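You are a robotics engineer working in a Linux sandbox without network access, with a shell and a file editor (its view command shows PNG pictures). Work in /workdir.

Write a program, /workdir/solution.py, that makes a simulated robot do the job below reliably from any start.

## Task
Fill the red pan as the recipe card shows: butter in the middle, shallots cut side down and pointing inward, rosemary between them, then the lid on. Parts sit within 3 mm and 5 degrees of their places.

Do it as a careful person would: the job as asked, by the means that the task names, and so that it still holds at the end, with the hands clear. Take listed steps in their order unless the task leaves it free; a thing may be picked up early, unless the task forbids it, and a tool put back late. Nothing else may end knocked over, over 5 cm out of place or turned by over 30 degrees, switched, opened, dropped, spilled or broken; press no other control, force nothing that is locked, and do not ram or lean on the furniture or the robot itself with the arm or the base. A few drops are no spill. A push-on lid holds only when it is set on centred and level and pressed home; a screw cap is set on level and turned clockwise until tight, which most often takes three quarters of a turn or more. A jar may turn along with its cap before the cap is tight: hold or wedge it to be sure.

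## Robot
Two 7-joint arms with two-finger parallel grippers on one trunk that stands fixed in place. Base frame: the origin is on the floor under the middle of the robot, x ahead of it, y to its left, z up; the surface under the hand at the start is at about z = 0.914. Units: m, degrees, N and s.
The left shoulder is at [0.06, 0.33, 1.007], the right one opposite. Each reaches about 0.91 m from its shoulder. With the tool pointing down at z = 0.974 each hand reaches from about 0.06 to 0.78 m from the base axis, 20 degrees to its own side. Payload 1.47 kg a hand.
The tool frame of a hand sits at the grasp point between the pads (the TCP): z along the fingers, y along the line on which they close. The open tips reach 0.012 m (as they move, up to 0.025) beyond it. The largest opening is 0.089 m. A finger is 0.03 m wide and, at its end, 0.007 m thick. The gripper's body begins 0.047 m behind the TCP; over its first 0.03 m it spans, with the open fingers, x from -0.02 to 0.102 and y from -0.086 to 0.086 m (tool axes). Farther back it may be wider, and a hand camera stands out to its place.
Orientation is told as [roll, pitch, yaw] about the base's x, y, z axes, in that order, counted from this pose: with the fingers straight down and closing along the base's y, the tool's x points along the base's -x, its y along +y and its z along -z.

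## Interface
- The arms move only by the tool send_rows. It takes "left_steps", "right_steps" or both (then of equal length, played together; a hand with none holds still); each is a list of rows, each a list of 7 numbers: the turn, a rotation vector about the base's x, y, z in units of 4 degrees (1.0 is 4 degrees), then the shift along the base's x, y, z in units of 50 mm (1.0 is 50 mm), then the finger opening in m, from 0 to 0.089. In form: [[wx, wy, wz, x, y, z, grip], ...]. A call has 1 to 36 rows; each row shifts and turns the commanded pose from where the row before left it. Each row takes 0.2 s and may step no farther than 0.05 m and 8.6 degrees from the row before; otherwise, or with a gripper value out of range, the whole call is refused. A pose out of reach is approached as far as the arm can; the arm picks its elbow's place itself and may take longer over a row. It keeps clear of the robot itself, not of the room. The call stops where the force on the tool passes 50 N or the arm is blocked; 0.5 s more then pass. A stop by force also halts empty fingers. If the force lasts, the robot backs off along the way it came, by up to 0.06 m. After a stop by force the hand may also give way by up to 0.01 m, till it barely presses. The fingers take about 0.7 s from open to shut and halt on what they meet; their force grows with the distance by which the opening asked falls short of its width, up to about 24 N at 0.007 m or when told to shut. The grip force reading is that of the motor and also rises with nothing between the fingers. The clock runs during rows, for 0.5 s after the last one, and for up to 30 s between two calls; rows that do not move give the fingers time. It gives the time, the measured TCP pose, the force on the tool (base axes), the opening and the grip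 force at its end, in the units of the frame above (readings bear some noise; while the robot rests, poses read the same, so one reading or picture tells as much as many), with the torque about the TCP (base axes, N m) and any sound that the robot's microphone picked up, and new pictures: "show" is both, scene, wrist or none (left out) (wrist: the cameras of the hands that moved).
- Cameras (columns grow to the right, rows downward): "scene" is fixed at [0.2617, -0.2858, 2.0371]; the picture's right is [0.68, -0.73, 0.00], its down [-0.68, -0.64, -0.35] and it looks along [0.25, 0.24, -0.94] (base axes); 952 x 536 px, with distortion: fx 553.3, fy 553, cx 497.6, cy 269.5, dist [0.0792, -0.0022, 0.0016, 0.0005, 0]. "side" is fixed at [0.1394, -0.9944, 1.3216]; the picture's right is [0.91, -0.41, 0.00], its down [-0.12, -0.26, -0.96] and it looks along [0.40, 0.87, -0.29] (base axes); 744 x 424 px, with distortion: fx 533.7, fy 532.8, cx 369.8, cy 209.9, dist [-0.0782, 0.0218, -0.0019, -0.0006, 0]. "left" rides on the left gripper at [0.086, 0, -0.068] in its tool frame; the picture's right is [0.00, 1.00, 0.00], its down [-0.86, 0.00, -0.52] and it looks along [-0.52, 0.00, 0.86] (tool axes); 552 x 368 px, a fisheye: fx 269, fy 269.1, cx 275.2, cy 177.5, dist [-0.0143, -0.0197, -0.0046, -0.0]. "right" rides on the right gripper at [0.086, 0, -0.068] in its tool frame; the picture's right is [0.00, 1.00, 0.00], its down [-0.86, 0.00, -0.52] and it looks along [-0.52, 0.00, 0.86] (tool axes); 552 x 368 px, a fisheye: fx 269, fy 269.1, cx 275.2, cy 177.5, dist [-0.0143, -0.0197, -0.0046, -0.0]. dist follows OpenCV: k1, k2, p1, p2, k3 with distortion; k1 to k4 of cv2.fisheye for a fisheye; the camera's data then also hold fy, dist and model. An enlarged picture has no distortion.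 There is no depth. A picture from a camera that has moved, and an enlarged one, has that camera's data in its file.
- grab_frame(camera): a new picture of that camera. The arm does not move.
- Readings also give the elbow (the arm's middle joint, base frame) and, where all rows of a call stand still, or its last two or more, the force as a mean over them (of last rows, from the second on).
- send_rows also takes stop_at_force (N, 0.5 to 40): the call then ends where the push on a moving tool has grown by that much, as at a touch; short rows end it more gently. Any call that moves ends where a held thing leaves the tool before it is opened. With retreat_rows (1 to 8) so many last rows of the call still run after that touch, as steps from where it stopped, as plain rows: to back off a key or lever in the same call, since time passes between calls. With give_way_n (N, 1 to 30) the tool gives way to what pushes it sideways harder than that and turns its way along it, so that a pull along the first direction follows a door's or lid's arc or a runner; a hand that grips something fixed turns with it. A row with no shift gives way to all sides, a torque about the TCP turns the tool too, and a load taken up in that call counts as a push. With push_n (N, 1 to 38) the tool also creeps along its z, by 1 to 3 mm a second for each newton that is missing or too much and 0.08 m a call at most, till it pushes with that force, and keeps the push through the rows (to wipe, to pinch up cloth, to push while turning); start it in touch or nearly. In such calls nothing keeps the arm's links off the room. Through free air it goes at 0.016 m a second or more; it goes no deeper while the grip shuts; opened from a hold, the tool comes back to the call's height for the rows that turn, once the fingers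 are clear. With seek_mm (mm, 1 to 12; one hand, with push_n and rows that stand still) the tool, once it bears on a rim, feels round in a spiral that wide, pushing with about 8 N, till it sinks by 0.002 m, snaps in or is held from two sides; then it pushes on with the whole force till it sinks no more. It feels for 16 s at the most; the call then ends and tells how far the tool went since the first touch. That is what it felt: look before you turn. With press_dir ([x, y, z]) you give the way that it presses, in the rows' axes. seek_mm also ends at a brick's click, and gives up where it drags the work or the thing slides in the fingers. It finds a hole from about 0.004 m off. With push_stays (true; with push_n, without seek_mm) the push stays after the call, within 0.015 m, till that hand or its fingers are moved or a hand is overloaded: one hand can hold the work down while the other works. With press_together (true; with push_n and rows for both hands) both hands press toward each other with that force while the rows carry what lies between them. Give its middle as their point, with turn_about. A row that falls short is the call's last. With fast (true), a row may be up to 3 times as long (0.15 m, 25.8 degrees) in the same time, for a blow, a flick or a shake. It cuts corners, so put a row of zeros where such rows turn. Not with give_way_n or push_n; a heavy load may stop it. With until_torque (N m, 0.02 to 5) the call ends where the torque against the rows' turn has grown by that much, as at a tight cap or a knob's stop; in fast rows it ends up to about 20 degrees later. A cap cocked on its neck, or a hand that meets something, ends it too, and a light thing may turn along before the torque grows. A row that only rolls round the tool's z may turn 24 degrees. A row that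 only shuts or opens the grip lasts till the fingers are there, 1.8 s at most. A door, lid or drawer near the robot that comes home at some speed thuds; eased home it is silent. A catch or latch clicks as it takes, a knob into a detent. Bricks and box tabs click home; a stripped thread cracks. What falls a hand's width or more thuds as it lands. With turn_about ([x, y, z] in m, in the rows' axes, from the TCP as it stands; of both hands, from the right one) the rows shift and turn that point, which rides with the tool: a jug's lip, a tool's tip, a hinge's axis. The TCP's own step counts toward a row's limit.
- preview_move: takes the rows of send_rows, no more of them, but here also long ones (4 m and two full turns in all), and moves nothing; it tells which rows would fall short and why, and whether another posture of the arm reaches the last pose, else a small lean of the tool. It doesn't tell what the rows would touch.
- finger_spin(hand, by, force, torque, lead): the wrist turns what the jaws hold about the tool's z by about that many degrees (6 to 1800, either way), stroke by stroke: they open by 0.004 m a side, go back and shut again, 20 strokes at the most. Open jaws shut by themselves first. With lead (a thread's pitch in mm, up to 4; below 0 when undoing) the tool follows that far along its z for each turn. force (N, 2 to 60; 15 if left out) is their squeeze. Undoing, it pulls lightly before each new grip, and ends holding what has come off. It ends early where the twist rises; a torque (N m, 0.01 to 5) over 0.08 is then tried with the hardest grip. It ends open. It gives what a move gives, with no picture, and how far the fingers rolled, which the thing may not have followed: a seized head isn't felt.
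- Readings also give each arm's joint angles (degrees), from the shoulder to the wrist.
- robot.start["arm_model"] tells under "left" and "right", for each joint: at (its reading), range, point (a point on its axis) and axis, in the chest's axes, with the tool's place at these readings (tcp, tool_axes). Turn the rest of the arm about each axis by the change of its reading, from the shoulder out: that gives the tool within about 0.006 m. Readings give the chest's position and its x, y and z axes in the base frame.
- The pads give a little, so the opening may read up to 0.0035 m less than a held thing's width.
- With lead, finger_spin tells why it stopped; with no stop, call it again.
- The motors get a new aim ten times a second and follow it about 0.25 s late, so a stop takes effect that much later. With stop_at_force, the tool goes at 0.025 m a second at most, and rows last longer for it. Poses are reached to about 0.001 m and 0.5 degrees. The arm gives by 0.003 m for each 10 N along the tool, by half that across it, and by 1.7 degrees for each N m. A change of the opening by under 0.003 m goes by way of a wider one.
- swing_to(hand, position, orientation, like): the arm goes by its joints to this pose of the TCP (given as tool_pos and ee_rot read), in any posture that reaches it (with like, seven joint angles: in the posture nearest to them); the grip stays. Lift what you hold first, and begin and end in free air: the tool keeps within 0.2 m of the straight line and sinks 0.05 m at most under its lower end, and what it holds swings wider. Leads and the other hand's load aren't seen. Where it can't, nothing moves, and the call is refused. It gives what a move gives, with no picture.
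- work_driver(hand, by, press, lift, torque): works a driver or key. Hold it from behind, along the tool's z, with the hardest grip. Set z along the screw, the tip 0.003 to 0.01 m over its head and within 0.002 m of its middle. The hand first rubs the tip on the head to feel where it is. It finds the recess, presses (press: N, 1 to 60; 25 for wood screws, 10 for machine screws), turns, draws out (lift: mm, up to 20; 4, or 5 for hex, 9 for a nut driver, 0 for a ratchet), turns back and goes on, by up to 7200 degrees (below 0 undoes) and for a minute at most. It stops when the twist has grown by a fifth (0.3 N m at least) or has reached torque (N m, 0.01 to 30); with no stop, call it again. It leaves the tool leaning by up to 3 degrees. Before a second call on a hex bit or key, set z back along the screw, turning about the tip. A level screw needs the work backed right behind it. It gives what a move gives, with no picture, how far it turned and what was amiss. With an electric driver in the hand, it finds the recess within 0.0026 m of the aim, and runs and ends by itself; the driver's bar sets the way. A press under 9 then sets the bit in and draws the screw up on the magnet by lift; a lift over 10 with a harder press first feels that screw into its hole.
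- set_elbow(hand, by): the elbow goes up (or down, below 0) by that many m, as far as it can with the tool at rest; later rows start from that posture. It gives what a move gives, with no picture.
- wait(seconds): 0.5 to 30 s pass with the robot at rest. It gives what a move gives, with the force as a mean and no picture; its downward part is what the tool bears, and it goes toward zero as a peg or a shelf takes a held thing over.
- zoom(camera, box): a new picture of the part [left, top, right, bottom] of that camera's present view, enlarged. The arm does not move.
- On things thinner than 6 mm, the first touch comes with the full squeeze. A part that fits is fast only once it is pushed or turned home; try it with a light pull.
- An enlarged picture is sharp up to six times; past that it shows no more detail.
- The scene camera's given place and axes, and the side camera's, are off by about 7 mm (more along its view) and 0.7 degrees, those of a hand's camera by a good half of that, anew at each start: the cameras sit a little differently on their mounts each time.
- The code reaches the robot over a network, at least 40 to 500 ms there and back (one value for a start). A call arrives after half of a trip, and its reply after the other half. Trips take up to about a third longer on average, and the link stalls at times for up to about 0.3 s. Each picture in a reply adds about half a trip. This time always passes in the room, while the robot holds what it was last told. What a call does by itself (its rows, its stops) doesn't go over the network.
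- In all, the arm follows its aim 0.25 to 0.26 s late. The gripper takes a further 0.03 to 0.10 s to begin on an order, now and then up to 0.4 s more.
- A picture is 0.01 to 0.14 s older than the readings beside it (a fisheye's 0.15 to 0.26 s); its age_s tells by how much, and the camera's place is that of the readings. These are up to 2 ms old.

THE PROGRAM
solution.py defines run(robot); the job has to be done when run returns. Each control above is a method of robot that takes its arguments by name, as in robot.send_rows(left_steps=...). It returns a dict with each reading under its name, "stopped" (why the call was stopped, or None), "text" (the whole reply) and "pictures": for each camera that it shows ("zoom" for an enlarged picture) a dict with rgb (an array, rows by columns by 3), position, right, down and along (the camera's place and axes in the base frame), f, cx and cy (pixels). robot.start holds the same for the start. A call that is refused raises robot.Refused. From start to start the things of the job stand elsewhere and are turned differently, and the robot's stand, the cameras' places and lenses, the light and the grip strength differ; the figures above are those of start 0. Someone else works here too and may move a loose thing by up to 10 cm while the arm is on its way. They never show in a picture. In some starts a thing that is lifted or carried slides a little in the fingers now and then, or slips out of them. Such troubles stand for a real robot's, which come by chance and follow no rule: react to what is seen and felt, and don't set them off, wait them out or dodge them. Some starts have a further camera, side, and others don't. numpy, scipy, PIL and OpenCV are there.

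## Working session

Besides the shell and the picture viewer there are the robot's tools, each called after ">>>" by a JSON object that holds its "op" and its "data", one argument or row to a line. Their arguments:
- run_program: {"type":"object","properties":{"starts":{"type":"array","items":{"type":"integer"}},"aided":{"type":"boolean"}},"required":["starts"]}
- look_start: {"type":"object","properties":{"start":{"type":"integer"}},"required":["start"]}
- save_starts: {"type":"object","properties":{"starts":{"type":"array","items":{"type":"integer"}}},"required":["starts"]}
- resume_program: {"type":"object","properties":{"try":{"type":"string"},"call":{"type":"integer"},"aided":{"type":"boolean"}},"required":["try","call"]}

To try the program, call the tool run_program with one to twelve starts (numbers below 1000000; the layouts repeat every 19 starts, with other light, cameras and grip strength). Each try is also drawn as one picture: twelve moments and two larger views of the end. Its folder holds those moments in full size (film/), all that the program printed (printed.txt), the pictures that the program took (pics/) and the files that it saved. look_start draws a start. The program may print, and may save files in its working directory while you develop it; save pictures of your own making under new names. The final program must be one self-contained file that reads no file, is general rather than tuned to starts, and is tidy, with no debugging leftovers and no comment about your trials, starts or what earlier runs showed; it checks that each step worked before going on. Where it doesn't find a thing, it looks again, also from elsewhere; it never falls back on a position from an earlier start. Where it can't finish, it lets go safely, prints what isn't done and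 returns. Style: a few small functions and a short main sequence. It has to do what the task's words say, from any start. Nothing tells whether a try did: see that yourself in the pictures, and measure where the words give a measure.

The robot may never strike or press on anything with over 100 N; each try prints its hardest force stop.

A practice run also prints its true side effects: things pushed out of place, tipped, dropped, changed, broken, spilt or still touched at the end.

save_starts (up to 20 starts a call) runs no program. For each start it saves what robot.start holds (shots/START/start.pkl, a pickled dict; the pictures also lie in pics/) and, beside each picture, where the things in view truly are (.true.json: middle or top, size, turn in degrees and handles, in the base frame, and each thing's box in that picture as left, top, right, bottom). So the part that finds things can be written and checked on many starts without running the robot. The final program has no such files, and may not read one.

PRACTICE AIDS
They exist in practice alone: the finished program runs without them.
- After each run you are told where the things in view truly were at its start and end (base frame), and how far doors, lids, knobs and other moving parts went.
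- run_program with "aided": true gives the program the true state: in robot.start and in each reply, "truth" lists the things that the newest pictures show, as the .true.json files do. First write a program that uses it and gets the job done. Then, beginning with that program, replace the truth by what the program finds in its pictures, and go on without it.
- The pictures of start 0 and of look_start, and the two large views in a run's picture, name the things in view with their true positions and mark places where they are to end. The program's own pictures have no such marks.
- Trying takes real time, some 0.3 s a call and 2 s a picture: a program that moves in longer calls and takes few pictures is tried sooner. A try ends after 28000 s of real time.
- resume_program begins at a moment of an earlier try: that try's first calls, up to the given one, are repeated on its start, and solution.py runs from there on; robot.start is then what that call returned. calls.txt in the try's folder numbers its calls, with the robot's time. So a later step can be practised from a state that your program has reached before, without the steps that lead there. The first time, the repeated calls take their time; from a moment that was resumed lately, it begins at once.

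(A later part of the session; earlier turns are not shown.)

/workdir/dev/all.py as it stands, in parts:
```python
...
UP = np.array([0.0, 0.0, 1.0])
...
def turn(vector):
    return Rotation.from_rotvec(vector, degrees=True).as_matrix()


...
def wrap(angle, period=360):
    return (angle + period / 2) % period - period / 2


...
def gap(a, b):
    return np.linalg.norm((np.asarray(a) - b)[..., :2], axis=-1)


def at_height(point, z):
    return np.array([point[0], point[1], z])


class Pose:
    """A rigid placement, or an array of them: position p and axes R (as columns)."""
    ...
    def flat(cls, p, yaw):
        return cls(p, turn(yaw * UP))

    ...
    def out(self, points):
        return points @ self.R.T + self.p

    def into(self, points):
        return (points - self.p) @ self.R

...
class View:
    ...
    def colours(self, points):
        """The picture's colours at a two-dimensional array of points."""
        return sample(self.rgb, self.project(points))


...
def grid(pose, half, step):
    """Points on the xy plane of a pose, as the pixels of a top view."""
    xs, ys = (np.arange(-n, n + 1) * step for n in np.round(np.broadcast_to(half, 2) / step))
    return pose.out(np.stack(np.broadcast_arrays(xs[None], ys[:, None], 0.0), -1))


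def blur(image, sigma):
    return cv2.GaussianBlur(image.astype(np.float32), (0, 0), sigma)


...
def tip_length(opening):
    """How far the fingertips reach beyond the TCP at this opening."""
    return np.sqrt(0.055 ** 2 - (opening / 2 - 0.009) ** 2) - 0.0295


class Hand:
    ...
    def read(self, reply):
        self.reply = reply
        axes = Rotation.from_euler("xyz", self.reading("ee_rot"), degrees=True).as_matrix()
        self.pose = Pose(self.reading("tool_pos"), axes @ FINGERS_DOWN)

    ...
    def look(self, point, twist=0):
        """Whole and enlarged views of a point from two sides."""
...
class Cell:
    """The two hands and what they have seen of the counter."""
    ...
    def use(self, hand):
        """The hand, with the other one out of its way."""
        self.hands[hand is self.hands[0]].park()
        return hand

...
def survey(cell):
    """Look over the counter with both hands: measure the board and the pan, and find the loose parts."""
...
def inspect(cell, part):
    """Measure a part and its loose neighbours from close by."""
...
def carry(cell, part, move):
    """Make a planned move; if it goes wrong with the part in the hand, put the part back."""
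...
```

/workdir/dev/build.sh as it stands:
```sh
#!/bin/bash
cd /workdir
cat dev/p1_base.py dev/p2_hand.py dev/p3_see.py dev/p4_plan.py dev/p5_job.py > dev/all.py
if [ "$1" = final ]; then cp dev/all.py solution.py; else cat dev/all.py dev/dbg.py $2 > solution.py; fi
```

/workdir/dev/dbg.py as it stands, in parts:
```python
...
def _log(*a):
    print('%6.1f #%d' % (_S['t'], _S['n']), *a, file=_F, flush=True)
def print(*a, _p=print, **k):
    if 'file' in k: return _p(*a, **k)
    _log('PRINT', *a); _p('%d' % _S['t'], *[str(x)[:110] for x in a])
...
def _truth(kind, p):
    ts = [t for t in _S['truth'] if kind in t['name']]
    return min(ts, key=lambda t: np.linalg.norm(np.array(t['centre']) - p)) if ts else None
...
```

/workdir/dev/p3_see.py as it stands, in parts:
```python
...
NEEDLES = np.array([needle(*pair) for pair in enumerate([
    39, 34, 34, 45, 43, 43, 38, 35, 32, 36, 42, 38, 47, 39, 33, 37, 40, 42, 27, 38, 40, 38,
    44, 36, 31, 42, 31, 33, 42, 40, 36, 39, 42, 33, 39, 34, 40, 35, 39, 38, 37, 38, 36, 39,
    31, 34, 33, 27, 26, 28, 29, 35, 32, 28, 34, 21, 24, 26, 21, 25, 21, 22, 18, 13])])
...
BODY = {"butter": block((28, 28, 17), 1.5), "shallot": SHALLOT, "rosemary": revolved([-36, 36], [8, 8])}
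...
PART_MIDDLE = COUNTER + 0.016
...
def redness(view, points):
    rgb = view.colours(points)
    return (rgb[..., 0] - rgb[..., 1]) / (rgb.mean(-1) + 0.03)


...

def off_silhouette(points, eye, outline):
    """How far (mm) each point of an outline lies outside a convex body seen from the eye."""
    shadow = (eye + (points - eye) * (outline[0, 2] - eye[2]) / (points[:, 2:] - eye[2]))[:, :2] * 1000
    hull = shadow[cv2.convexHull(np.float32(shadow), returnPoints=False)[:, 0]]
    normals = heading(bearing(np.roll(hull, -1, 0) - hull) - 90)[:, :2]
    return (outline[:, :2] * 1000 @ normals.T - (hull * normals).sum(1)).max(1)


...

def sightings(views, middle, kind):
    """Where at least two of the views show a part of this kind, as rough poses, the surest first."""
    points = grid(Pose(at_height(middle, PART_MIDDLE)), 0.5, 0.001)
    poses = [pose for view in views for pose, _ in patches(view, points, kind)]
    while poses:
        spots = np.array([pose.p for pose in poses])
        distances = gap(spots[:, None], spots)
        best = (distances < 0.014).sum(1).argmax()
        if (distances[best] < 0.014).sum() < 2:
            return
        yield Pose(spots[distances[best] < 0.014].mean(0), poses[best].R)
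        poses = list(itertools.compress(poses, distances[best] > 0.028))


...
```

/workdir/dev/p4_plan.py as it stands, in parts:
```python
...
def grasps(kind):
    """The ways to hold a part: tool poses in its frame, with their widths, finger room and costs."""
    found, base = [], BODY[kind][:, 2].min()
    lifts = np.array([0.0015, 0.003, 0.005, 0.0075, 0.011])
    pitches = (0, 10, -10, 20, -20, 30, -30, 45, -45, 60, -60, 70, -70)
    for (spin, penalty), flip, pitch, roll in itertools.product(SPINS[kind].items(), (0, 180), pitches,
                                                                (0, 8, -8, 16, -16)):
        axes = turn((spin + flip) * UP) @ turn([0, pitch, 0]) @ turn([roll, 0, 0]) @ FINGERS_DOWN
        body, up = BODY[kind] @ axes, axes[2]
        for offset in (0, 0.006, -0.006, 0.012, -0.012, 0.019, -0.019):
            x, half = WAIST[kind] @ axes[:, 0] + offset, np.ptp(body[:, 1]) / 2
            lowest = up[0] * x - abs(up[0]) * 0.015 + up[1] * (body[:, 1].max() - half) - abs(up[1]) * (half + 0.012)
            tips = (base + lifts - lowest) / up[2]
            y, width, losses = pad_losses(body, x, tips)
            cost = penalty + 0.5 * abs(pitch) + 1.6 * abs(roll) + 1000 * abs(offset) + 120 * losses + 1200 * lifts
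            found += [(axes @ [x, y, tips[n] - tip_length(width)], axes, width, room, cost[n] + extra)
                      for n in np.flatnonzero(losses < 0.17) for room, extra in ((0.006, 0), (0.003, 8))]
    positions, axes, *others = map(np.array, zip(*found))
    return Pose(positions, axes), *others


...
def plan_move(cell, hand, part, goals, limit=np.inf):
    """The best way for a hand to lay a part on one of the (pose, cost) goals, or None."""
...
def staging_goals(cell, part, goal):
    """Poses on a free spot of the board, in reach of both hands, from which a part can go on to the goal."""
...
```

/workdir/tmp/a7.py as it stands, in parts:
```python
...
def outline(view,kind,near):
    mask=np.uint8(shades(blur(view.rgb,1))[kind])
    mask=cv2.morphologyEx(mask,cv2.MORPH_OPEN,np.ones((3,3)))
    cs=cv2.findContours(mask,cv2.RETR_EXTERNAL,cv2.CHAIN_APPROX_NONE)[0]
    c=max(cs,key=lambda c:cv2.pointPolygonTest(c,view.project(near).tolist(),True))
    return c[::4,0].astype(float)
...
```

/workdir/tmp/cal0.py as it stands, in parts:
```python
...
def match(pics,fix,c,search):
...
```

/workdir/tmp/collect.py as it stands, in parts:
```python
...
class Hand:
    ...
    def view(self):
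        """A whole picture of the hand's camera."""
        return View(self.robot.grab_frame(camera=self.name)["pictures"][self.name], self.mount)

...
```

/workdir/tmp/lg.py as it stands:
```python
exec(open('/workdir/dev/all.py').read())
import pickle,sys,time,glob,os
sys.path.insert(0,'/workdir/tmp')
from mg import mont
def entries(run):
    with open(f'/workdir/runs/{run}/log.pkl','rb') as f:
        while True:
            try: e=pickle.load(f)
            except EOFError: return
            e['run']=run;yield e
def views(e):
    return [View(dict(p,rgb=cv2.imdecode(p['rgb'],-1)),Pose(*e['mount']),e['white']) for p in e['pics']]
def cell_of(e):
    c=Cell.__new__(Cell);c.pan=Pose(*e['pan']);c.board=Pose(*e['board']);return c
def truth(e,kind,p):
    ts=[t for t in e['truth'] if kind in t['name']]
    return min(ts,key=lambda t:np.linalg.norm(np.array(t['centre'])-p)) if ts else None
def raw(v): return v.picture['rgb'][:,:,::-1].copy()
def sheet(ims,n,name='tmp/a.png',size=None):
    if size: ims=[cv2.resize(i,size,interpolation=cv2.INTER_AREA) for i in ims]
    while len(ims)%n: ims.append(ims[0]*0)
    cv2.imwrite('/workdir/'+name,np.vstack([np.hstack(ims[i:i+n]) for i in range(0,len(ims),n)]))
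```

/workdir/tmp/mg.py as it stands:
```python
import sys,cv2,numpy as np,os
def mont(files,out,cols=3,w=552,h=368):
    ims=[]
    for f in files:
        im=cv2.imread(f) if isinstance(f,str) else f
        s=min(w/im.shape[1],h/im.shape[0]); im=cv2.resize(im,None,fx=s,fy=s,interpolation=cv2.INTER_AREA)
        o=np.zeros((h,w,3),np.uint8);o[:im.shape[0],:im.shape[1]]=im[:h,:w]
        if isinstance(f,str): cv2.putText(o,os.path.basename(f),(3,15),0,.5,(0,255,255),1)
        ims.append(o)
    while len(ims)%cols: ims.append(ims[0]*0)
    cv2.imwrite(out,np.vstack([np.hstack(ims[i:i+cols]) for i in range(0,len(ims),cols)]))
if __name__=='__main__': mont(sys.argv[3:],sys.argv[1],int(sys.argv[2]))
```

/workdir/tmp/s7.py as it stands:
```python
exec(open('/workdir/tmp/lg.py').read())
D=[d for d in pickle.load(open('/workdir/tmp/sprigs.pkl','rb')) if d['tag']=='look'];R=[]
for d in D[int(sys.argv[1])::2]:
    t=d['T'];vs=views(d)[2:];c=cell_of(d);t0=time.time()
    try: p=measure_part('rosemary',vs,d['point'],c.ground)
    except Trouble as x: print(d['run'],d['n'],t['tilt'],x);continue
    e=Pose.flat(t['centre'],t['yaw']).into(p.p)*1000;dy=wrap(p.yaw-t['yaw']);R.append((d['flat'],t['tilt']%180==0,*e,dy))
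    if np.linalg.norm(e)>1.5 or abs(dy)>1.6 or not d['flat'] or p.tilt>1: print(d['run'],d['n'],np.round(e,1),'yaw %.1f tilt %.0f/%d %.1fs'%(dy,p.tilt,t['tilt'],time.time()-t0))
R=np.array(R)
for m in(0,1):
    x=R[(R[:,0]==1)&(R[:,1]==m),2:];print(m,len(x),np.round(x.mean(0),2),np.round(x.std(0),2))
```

```bash
cd /workdir; export OMP_NUM_THREADS=1; python3 - <<'E'
p='dev/p3_see.py';s=open(p).read()
s=s.replace('''def off_silhouette(points, eye, outline):
    """How far (mm) each point of an outline lies outside a convex body seen from the eye."""
    shadow = (eye + (points - eye) * (outline[0, 2] - eye[2]) / (points[:, 2:] - eye[2]))[:, :2] * 1000
    hull = shadow[cv2.convexHull(np.float32(shadow), returnPoints=False)[:, 0]]
''','''def cast(points, eye, z):
    """Where (mm) the rays from the eye through the points meet the height z."""
    return (eye + (points - eye) * (z - eye[2]) / (points[..., 2:] - eye[2]))[..., :2] * 1000


def off_silhouette(points, eye, outline):
    """How far (mm) each point of an outline lies outside a convex body seen from the eye."""
    shadow = cast(points, eye, outline[0, 2])
    hull = shadow[cv2.convexHull(np.float32(shadow), returnPoints=False)[:, 0]]
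''')
s=s.replace('''def sightings(''','''def match_needles(views, pose):
    """The pose of a sprig that lies flat, refined by its needles, and how far it is rolled about its stem."""
    def detail(image):
        return blur(image, 1) - blur(image, 5)

    def drawn(eye, roll):
        image = np.zeros((81, 321), np.uint8)
        for points in cast(NEEDLES @ turn([roll, 0, 0]).T, eye, 0) * 4 + [160, 40]:
            cv2.fillConvexPoly(image, cv2.convexHull(np.int32(points * 8)), 1, shift=3)
        return detail(image)

    frames = [Pose.flat(pose.p, pose.yaw + change) for change in np.arange(-4.2, 4.3, 0.6)]
    seen = [[detail(np.minimum(-redness(view, grid(frame, (0.046, 0.014), 0.00025)), 0.3)) for view in views]
            for frame in frames]
    matches = [(0.4, pose, 0)]
    for roll in range(-135, 181, 45):
        drawings = [drawn(pose.into(view.pose.p), roll) for view in views]
        for frame, images in zip(frames, seen):
            peaks = [cv2.minMaxLoc(cv2.matchTemplate(*pair, cv2.TM_CCOEFF_NORMED)) for pair in zip(images, drawings)]
            shift = np.append(np.mean([peak[3] for peak in peaks], 0) - [24, 16], 0) * 0.00025
            matches.append((np.mean([peak[1] for peak in peaks]), frame @ Pose(shift), roll))
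    return max(matches, key=lambda match: match[0])[1:]


def sightings(''')
open(p,'w').write(s)
s=open('tmp/s7.py').read()
s=s.replace("    e=Pose.flat(t","    roll=0\n    if p.tilt<1: p,roll=match_needles(vs,p)\n    if d['flat'] and (abs(roll)!=t['tilt'] or d['roll'] is not None and wrap(roll-d['roll'])): print('ROLL',d['run'],d['n'],roll,t['tilt'])\n    e=Pose.flat(t")
open('tmp/s7.py','w').write(s)
E
bash dev/build.sh; (python3 tmp/s7.py 0 > tmp/o1.txt & python3 tmp/s7.py 1 > tmp/o2.txt; wait); cat tmp/o1.txt tmp/o2.txt
```

```text
011_start45 551 [0.3 0.1 0.1] yaw -0.4 tilt 22/25 0.8s
011_start46 482 [ 1.  -0.6  0.2] yaw -0.0 tilt 10/9 0.9s
0 14 [-0.17  0.14  0.   -0.01] [0.4  0.63 0.   0.33]
1 40 [-0.14  0.07  0.   -0.46] [0.38 0.43 0.   0.36]
011_start39 485 [-0.9  1.2 -3. ] yaw -2.5 tilt 0/7 1.7s
011_start40 443 [ 0.3 -0.  -0.2] yaw 0.0 tilt 15/18 0.9s
011_start44 517 [ 0.5 -0.4  1.8] yaw -0.4 tilt 11/16 0.9s
0 16 [-0.24 -0.06  0.   -0.06] [0.3  0.69 0.   0.38]
1 37 [-0.07  0.05  0.   -0.27] [0.3  0.35 0.   0.44]
```

```bash
cd /workdir; export OMP_NUM_THREADS=1; python3 - <<'E'
p='dev/p4_plan.py';s=open(p).read()
s=s.replace('''            found += [(axes @ [x, y, tips[n] - tip_length(width)], axes, width, room, cost[n] + extra)
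                      for n in np.flatnonzero(losses < 0.17) for room, extra in ((0.006, 0), (0.003, 8))]
''','''            firm = losses < 0.17 if width < 0.06 else (tips > 0.002) & (abs(offset) < 0.013)
            found += [(axes @ [x, y, tips[n] - tip_length(width)], axes, width, room, cost[n] + extra)
                      for n in np.flatnonzero(firm) for room, extra in ((0.006, 0), (0.003, 8))]
''')
open(p,'w').write(s)
E
cat > tmp/exp.py <<'E'

def rolled(kind,goal,vec,drop=0):
    R=goal.R@turn(vec);z=goal.out(BODY[kind])[:,2].min()-(BODY[kind]@R.T)[:,2].min()+drop
    return Pose(at_height(goal.p,z),R)
def _run(robot):
    cell = Cell(robot); survey(cell)
    done = 0
    for part in sorted([p for p in cell.parts if p.kind == 'shallot'], key=lambda p: gap(p.pose.p, cell.board.p)):
        try:
            inspect(cell, part)
            G = staging_goals(cell, part, cell.pan)
            goals = [(rolled('shallot', g, [0, a, 0], d), c + 2000 * d) for g, c in G for a in (100, -100) for d in (0, .008, .016)]
            move = plan_move(cell, cell.helper, part, goals) or plan_move(cell, cell.cook, part, goals)
            if not move: _log('no plan'); continue
            carry(cell, part, move)
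        except Trouble as t: _log('T', t); continue
        hand = cell.use(cell.cook); hand.look(move.goal.p)
        T = _truth('shallot', move.goal.p); _log('TRUE', T); part.pose = Pose.flat(T['centre'], T['yaw'])
        for tw in (0, 45, -45): hand.look(at_height(T['centre'], PART_MIDDLE), tw)
        cell.use(cell.helper).look(at_height(T['centre'], PART_MIDDLE))
        done += 1
        if done == 2: break
    survey(cell)
E
bash dev/build.sh x tmp/exp.py
```

```text
(no output)
```

>>> {"op": "run_program", "data": {
  "starts": [23,35],
  "aided": true
}}

```text
start 23: the program ran to its end; ended at 384 s after 172 calls; force stops 0; side effects: none; picture: runs/014_start23/film.png
truly, at the start (base frame, m): red enamel pan middle [0.518, -0.284, 0.939], turned -125.0 degrees; butter pat middle [0.631, 0.144, 0.934], turned -61.0 degrees; shallot half middle [0.529, 0.212, 0.935], turned -179.0 degrees; shallot half middle [0.661, 0.201, 0.935], turned -160.0 degrees; shallot half middle [0.561, 0.092, 0.935], turned 22.0 degrees; shallot half middle [0.351, 0.155, 0.923], turned -44.0 degrees; shallot half middle [0.462, 0.143, 0.935], turned -13.0 degrees; rosemary sprig middle [0.714, 0.032, 0.922], turned -149.0 degrees; rosemary sprig middle [0.414, 0.038, 0.934], turned 87.0 degrees; glass pan lid middle [0.48, -0.511, 0.94], turned -88.0 degrees; bamboo board middle [0.522, 0.098, 0.92], turned -88.0 degrees
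truly, at the end (base frame, m): red enamel pan middle [0.518, -0.284, 0.939], turned -125.0 degrees; butter pat middle [0.631, 0.144, 0.934], turned -61.0 degrees; shallot half middle [0.529, 0.212, 0.935], turned -179.0 degrees; shallot half middle [0.661, 0.201, 0.935], turned -160.0 degrees; shallot half middle [0.543, 0.07, 0.934], turned 88.0 degrees; shallot half middle [0.351, 0.155, 0.923], turned -44.0 degrees; shallot half middle [0.497, 0.132, 0.934], turned -178.0 degrees; rosemary sprig middle [0.714, 0.032, 0.922], turned -149.0 degrees; rosemary sprig middle [0.414, 0.038, 0.934], turned 87.0 degrees; glass pan lid middle [0.48, -0.511, 0.94], turned -88.0 degrees; recipe card middle [0.809, -0.463, 1.047], turned -88.0 degrees
383 cpu 94 Ls~ Ls~

start 35: the program ran to its end; ended at 355 s after 175 calls; force stops 0; side effects: none; picture: runs/014_start35/film.png
truly, at the start (base frame, m): red enamel pan middle [0.426, -0.192, 0.939], turned -120.0 degrees; butter pat middle [0.417, 0.083, 0.934], turned -51.0 degrees; shallot half middle [0.566, 0.296, 0.923], turned -161.0 degrees; shallot half middle [0.489, 0.309, 0.923], turned -107.0 degrees; shallot half middle [0.424, 0.169, 0.935], turned -81.0 degrees; shallot half middle [0.398, 0.242, 0.935], turned 129.0 degrees; shallot half middle [0.592, 0.156, 0.93], turned -176.0 degrees; rosemary sprig middle [0.24, 0.092, 0.922], turned -92.0 degrees; rosemary sprig middle [0.324, 0.072, 0.934], turned 7.0 degrees; glass pan lid middle [0.45, -0.442, 0.94], turned -97.0 degrees; bamboo board middle [0.43, 0.16, 0.92], turned -90.0 degrees
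truly, at the end (base frame, m): red enamel pan middle [0.426, -0.192, 0.939], turned -120.0 degrees; butter pat middle [0.417, 0.083, 0.934], turned -51.0 degrees; shallot half middle [0.566, 0.296, 0.923], turned -161.0 degrees; shallot half middle [0.489, 0.309, 0.923], turned -107.0 degrees; shallot half middle [0.467, 0.143, 0.934], turned 89.0 degrees; shallot half middle [0.379, 0.222, 0.934], turned 105.0 degrees; shallot half middle [0.592, 0.156, 0.93], turned -176.0 degrees; rosemary sprig middle [0.24, 0.092, 0.922], turned -92.0 degrees; rosemary sprig middle [0.324, 0.072, 0.934], turned 7.0 degrees; glass pan lid middle [0.45, -0.442, 0.94], turned -97.0 degrees; recipe card middle [0.707, -0.364, 1.047], turned -92.0 degrees; bamboo board middle [0.43, 0.16, 0.92], turned -90.0 degrees
354 cpu 93 Ls~ Ls~
```

```bash
cd /workdir; export OMP_NUM_THREADS=1; for s in 23 35; do grep -v "stopped send_rows.*changed" runs/014_start$s/log.txt | cut -c1-200 | tail -n +11; done; cat > tmp/u1.py <<'E'
exec(open('/workdir/tmp/lg.py').read())
ims=[]
for run in sys.argv[1:]:
  for e in entries(run):
    if e['tag']!='look': continue
    t=truth(e,'shallot',e['point'])
    if t and t['tilt']>90 and gap(e['point'],np.array(t['centre']))<.004:
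        vs=views(e);ims+=[raw(v) for v in vs[2:]]
        rgb=vs[2].colours(grid(Pose(np.array(t['centre'])+.0095*UP),.008,.001)).reshape(-1,3).mean(0);r,g,b=rgb/(rgb.mean()+.03)
        print(run,e['n'],t,np.int32(rgb*e['white']),'r-g %.2f b-g %.2f L %.2f'%(r-g,b-g,rgb.mean()))
sheet(ims[::2][:15],5,size=(380,380))
E
python3 tmp/u1.py 014_start23 014_start35
```

```text
  79.8 #30     rosemary [0.412, 0.041, 0.93] False err [-2.3, 2.5, -4.0] yaw -179.7 tilt 0/0
 120.3 #36 inspect shallot [0.5607, 0.0912, 0.9355] 22.1 tilt 0 err [-0.3, -0.8, 0.5] yaw 0.1 tilt 0/0
 131.0 #39 CARRY Ls~ lean 60/40 twist 49/-67 spin 0 pitch 60 roll 0 at [4.2, -0.0, 5.0] w 33/45 goal [0.5379, 0.0878, 0.9509] 84.4
 149.3 #48   took left p[0.5447, 0.0845, 0.9523] tw49 lean60 j7 84 w33.0 g12.7 F[-0.1, 0.4, 0.6] d[0.2, -0.1, -0.7] r[-0.2, -0.2, -0.0]
 155.5 #49   over left p[0.5361, 0.0657, 1.0154] tw-67 lean40 j7 -67 w33.0 g12.4 F[0.3, 0.1, 0.2]
 163.1 #52   down left p[0.5362, 0.0678, 0.9654] tw-67 lean40 j7 -64 w33.0 g12.5 F[-0.1, -0.5, 0.8] d[0.3, 0.2, 0.3] r[0.1, -0.1, -0.0]
 180.7 #62 TRUE {'name': 'shallot half', 'centre': [0.543, 0.07, 0.934], 'size': [0.054, 0.034, 0.019], 'yaw': 88.0, 'tilt': 143, 'foot_top_z': [0.91, 0.958]}
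 230.5 #96 inspect shallot [0.4616, 0.1427, 0.9355] -13.8 tilt 0 err [-0.4, -0.3, 0.5] yaw -0.8 tilt 0/0
 239.3 #99 CARRY Ls~ lean 60/40 twist 12/26 spin 0 pitch 60 roll 0 at [4.2, -0.0, 5.0] w 33/45 goal [0.471, 0.1353, 0.9509] -178.3
 256.3 #107   took left p[0.4448, 0.1468, 0.9533] tw12 lean60 j7 123 w32.8 g11.4 F[-0.5, 0.9, 0.6] d[0.2, -0.1, 0.3] r[-0.3, -0.1, -0.1]
 261.9 #108   over left p[0.4907, 0.1367, 1.0171] tw26 lean40 j7 3 w32.2 g11.2 F[0.3, -0.2, -0.7]
 273.7 #114   down left p[0.491, 0.1358, 0.9649] tw26 lean40 j7 -0 w32.2 g11.1 F[-0.8, -1.5, 1.2] d[-0.3, -0.1, -0.2] r[-0.2, 0.1, -0.1]
 290.6 #124 TRUE {'name': 'shallot half', 'centre': [0.497, 0.132, 0.934], 'size': [0.054, 0.034, 0.019], 'yaw': -178.0, 'tilt': 152, 'foot_top_z': [0.916, 0.952]}
 383.1 #172   rim [0.3, 3.1]
 383.1 #172 survey pan [0.5599, -0.2254, 0.919] -125.0 ([0.3, -0.8, 0.0], -125.0) board  cpu 94
 383.1 #172     butter [0.633, 0.148, 0.93] False err [2.4, 4.3, -4.0] yaw -36.0 tilt 0/0
 383.1 #172     shallot [0.532, 0.211, 0.93] False err [2.7, -1.4, -5.0] yaw 1.1 tilt 0/0
 383.1 #172     shallot [0.662, 0.2, 0.93] False err [1.3, -0.7, -5.0] yaw 4.6 tilt 0/29
 383.1 #172     shallot [0.499, 0.13, 0.93] False err [1.8, -2.2, -4.0] yaw 1.5 tilt 0/152
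 383.1 #172     shallot [0.548, 0.067, 0.93] False err [4.8, -3.5, -4.0] yaw -170.7 tilt 0/143
 383.1 #172     shallot [0.354, 0.154, 0.93] False err [3.1, -1.5, 7.0] yaw -177.9 tilt 0/0
 383.1 #172     rosemary [0.413, 0.043, 0.93] False err [-1.5, 5.0, -4.0] yaw -179.8 tilt 0/0
 383.1 #172     rosemary [0.703, 0.022, 0.93] False err [-10.7, -9.5, 8.0] yaw 0.1 tilt 0/0
 383.1 #172 PRINT cpu 94 Ls~ Ls~
  74.3 #30     rosemary [0.245, 0.083, 0.93] False err [4.5, -8.7, 8.0] yaw 1.8 tilt 0/0
 113.6 #36 inspect shallot [0.4247, 0.1689, 0.9355] -81.2 tilt 0 err [0.7, -0.1, 0.5] yaw -0.2 tilt 0/0
 123.5 #39 CARRY Ls~ lean 60/40 twist -60/-71 spin 0 pitch 60 roll 0 at [4.2, -0.0, 5.0] w 33/45 goal [0.4602, 0.1699, 0.9509] 84.8
 143.0 #50   took left p[0.4227, 0.1863, 0.9534] tw-60 lean60 j7 -115 w33.0 g13.0 F[-0.2, -0.8, 0.1] d[0.6, 0.2, 0.4] r[-0.1, -0.0, -0.3]
 147.8 #51   over left p[0.4588, 0.1503, 1.016] tw-71 lean40 j7 -49 w33.0 g13.4 F[0.6, 0.4, 0.2]
 154.6 #54   down left p[0.4583, 0.1497, 0.9655] tw-71 lean40 j7 -45 w33.0 g13.5 F[0.0, 0.1, 0.0] d[-0.1, -0.0, 0.4] r[-0.2, -0.2, -0.1]
 170.3 #64 TRUE {'name': 'shallot half', 'centre': [0.467, 0.143, 0.934], 'size': [0.054, 0.034, 0.019], 'yaw': 89.0, 'tilt': 143, 'foot_top_z': [0.91, 0.958]}
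 213.7 #98 inspect shallot [0.3983, 0.2423, 0.9355] 129.8 tilt 0 err [0.3, 0.3, 0.5] yaw 0.8 tilt 0/0
 220.9 #101 CARRY Ls~ lean 45/55 twist 143/-67 spin 0 pitch -45 roll 0 at [-8.9, -0.0, 2.6] w 33/45 goal [0.3802, 0.1846, 0.9511] 91.5
 239.2 #110   took left p[0.392, 0.2488, 0.9551] tw144 lean45 j7 83 w31.2 g7.5 F[0.3, 0.1, 0.0] d[-0.6, -0.3, -0.7] r[-0.2, -0.0, 0.3]
 246.8 #111   over left p[0.3789, 0.2069, 1.0173] tw-67 lean55 j7 -110 w31.2 g7.5 F[0.9, -0.7, -1.3]
 257.4 #117   down left p[0.3794, 0.2059, 0.956] tw-68 lean55 j7 -120 w30.7 g7.4 F[0.5, -0.7, 0.0] d[-0.2, -0.2, -0.2] r[-0.0, 0.1, -0.3]
 272.7 #127 TRUE {'name': 'shallot half', 'centre': [0.379, 0.222, 0.934], 'size': [0.054, 0.034, 0.019], 'yaw': 105.0, 'tilt': 157, 'foot_top_z': [0.913, 0.954]}
 354.7 #175   rim [0.0, 3.0]
 354.7 #175 survey pan [0.4629, -0.1301, 0.919] -120.2 ([0.4, -0.7, 0.0], -120.0) board err [0.2, -0.1, 0.0] yaw 0.1 tilt 0/0 cpu 93
 354.7 #175     butter [0.417, 0.083, 0.93] False err [-0.0, -0.0, -4.0] yaw -0.6 tilt 0/0
 354.7 #175     shallot [0.59, 0.155, 0.93] False err [-2.0, -1.3, -0.0] yaw -6.7 tilt 0/15
 354.7 #175     shallot [0.472, 0.142, 0.93] False err [4.8, -1.1, -4.0] yaw -172.0 tilt 0/143
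 354.7 #175     shallot [0.486, 0.302, 0.93] False err [-3.4, -7.2, 7.0] yaw -3.2 tilt 0/0
 354.7 #175     shallot [0.381, 0.223, 0.93] False err [2.2, 0.9, -4.0] yaw 10.0 tilt 0/157
 354.7 #175     shallot [0.563, 0.29, 0.93] False err [-3.4, -6.1, 7.0] yaw 8.1 tilt 0/0
 354.7 #175     rosemary [0.326, 0.072, 0.93] False err [2.4, -0.1, -4.0] yaw -179.4 tilt 0/0
 354.7 #175     rosemary [0.243, 0.089, 0.93] False err [3.5, -2.6, 8.0] yaw 0.1 tilt 0/0
 354.7 #175 PRINT cpu 93 Ls~ Ls~
014_start23 68 {'name': 'shallot half', 'centre': [0.543, 0.07, 0.934], 'size': [0.054, 0.034, 0.019], 'yaw': 88.0, 'tilt': 143, 'foot_top_z': [0.91, 0.958]} [179 136 155] r-g 0.22 b-g 0.17 L 1.47
014_start23 74 {'name': 'shallot half', 'centre': [0.543, 0.07, 0.934], 'size': [0.054, 0.034, 0.019], 'yaw': 88.0, 'tilt': 143, 'foot_top_z': [0.91, 0.958]} [140  93 116] r-g 0.34 b-g 0.24 L 1.09
014_start23 80 {'name': 'shallot half', 'centre': [0.543, 0.07, 0.934], 'size': [0.054, 0.034, 0.019], 'yaw': 88.0, 'tilt': 143, 'foot_top_z': [0.91, 0.958]} [170 115 142] r-g 0.32 b-g 0.24 L 1.33
014_start23 88 {'name': 'shallot half', 'centre': [0.543, 0.07, 0.934], 'size': [0.054, 0.034, 0.019], 'yaw': 88.0, 'tilt': 143, 'foot_top_z': [0.91, 0.958]} [171 114 137] r-g 0.33 b-g 0.23 L 1.10
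014_start23 130 {'name': 'shallot half', 'centre': [0.497, 0.132, 0.934], 'size': [0.054, 0.034, 0.019], 'yaw': -178.0, 'tilt': 152, 'foot_top_z': [0.916, 0.952]} [150 101 122] r-g 0.33 b-g 0.22 L 1.16
014_start23 136 {'name': 'shallot half', 'centre': [0.497, 0.132, 0.934], 'size': [0.054, 0.034, 0.019], 'yaw': -178.0, 'tilt': 152, 'foot_top_z': [0.916, 0.952]} [136  89 110] r-g 0.35 b-g 0.23 L 1.04
014_start23 142 {'name': 'shallot half', 'centre': [0.497, 0.132, 0.934], 'size': [0.054, 0.034, 0.019], 'yaw': -178.0, 'tilt': 152, 'foot_top_z': [0.916, 0.952]} [149 100 122] r-g 0.33 b-g 0.23 L 1.16
014_start23 150 {'name': 'shallot half', 'centre': [0.497, 0.132, 0.934], 'size': [0.054, 0.034, 0.019], 'yaw': -178.0, 'tilt': 152, 'foot_top_z': [0.916, 0.952]} [156 103 122] r-g 0.35 b-g 0.22 L 0.99
014_start35 70 {'name': 'shallot half', 'centre': [0.467, 0.143, 0.934], 'size': [0.054, 0.034, 0.019], 'yaw': 89.0, 'tilt': 143, 'foot_top_z': [0.91, 0.958]} [149 105 128] r-g 0.29 b-g 0.20 L 1.37
014_start35 76 {'name': 'shallot half', 'centre': [0.467, 0.143, 0.934], 'size': [0.054, 0.034, 0.019], 'yaw': 89.0, 'tilt': 143, 'foot_top_z': [0.91, 0.958]} [130  85 108] r-g 0.35 b-g 0.24 L 1.16
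014_start35 82 {'name': 'shallot half', 'centre': [0.467, 0.143, 0.934], 'size': [0.054, 0.034, 0.019], 'yaw': 89.0, 'tilt': 143, 'foot_top_z': [0.91, 0.958]} [148 100 124] r-g 0.33 b-g 0.23 L 1.34
014_start35 90 {'name': 'shallot half', 'centre': [0.467, 0.143, 0.934], 'size': [0.054, 0.034, 0.019], 'yaw': 89.0, 'tilt': 143, 'foot_top_z': [0.91, 0.958]} [154 104 135] r-g 0.34 b-g 0.24 L 1.17
014_start35 133 {'name': 'shallot half', 'centre': [0.379, 0.222, 0.934], 'size': [0.054, 0.034, 0.019], 'yaw': 105.0, 'tilt': 157, 'foot_top_z': [0.913, 0.954]} [158 106 135] r-g 0.34 b-g 0.25 L 1.43
014_start35 139 {'name': 'shallot half', 'centre': [0.379, 0.222, 0.934], 'size': [0.054, 0.034, 0.019], 'yaw': 105.0, 'tilt': 157, 'foot_top_z': [0.913, 0.954]} [154 104 132] r-g 0.33 b-g 0.25 L 1.40
014_start35 145 {'name': 'shallot half', 'centre': [0.379, 0.222, 0.934], 'size': [0.054, 0.034, 0.019], 'yaw': 105.0, 'tilt': 157, 'foot_top_z': [0.913, 0.954]} [162 109 139] r-g 0.34 b-g 0.25 L 1.47
014_start35 153 {'name': 'shallot half', 'centre': [0.379, 0.222, 0.934], 'size': [0.054, 0.034, 0.019], 'yaw': 105.0, 'tilt': 157, 'foot_top_z': [0.913, 0.954]} [179 126 161] r-g 0.31 b-g 0.23 L 1.39
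```

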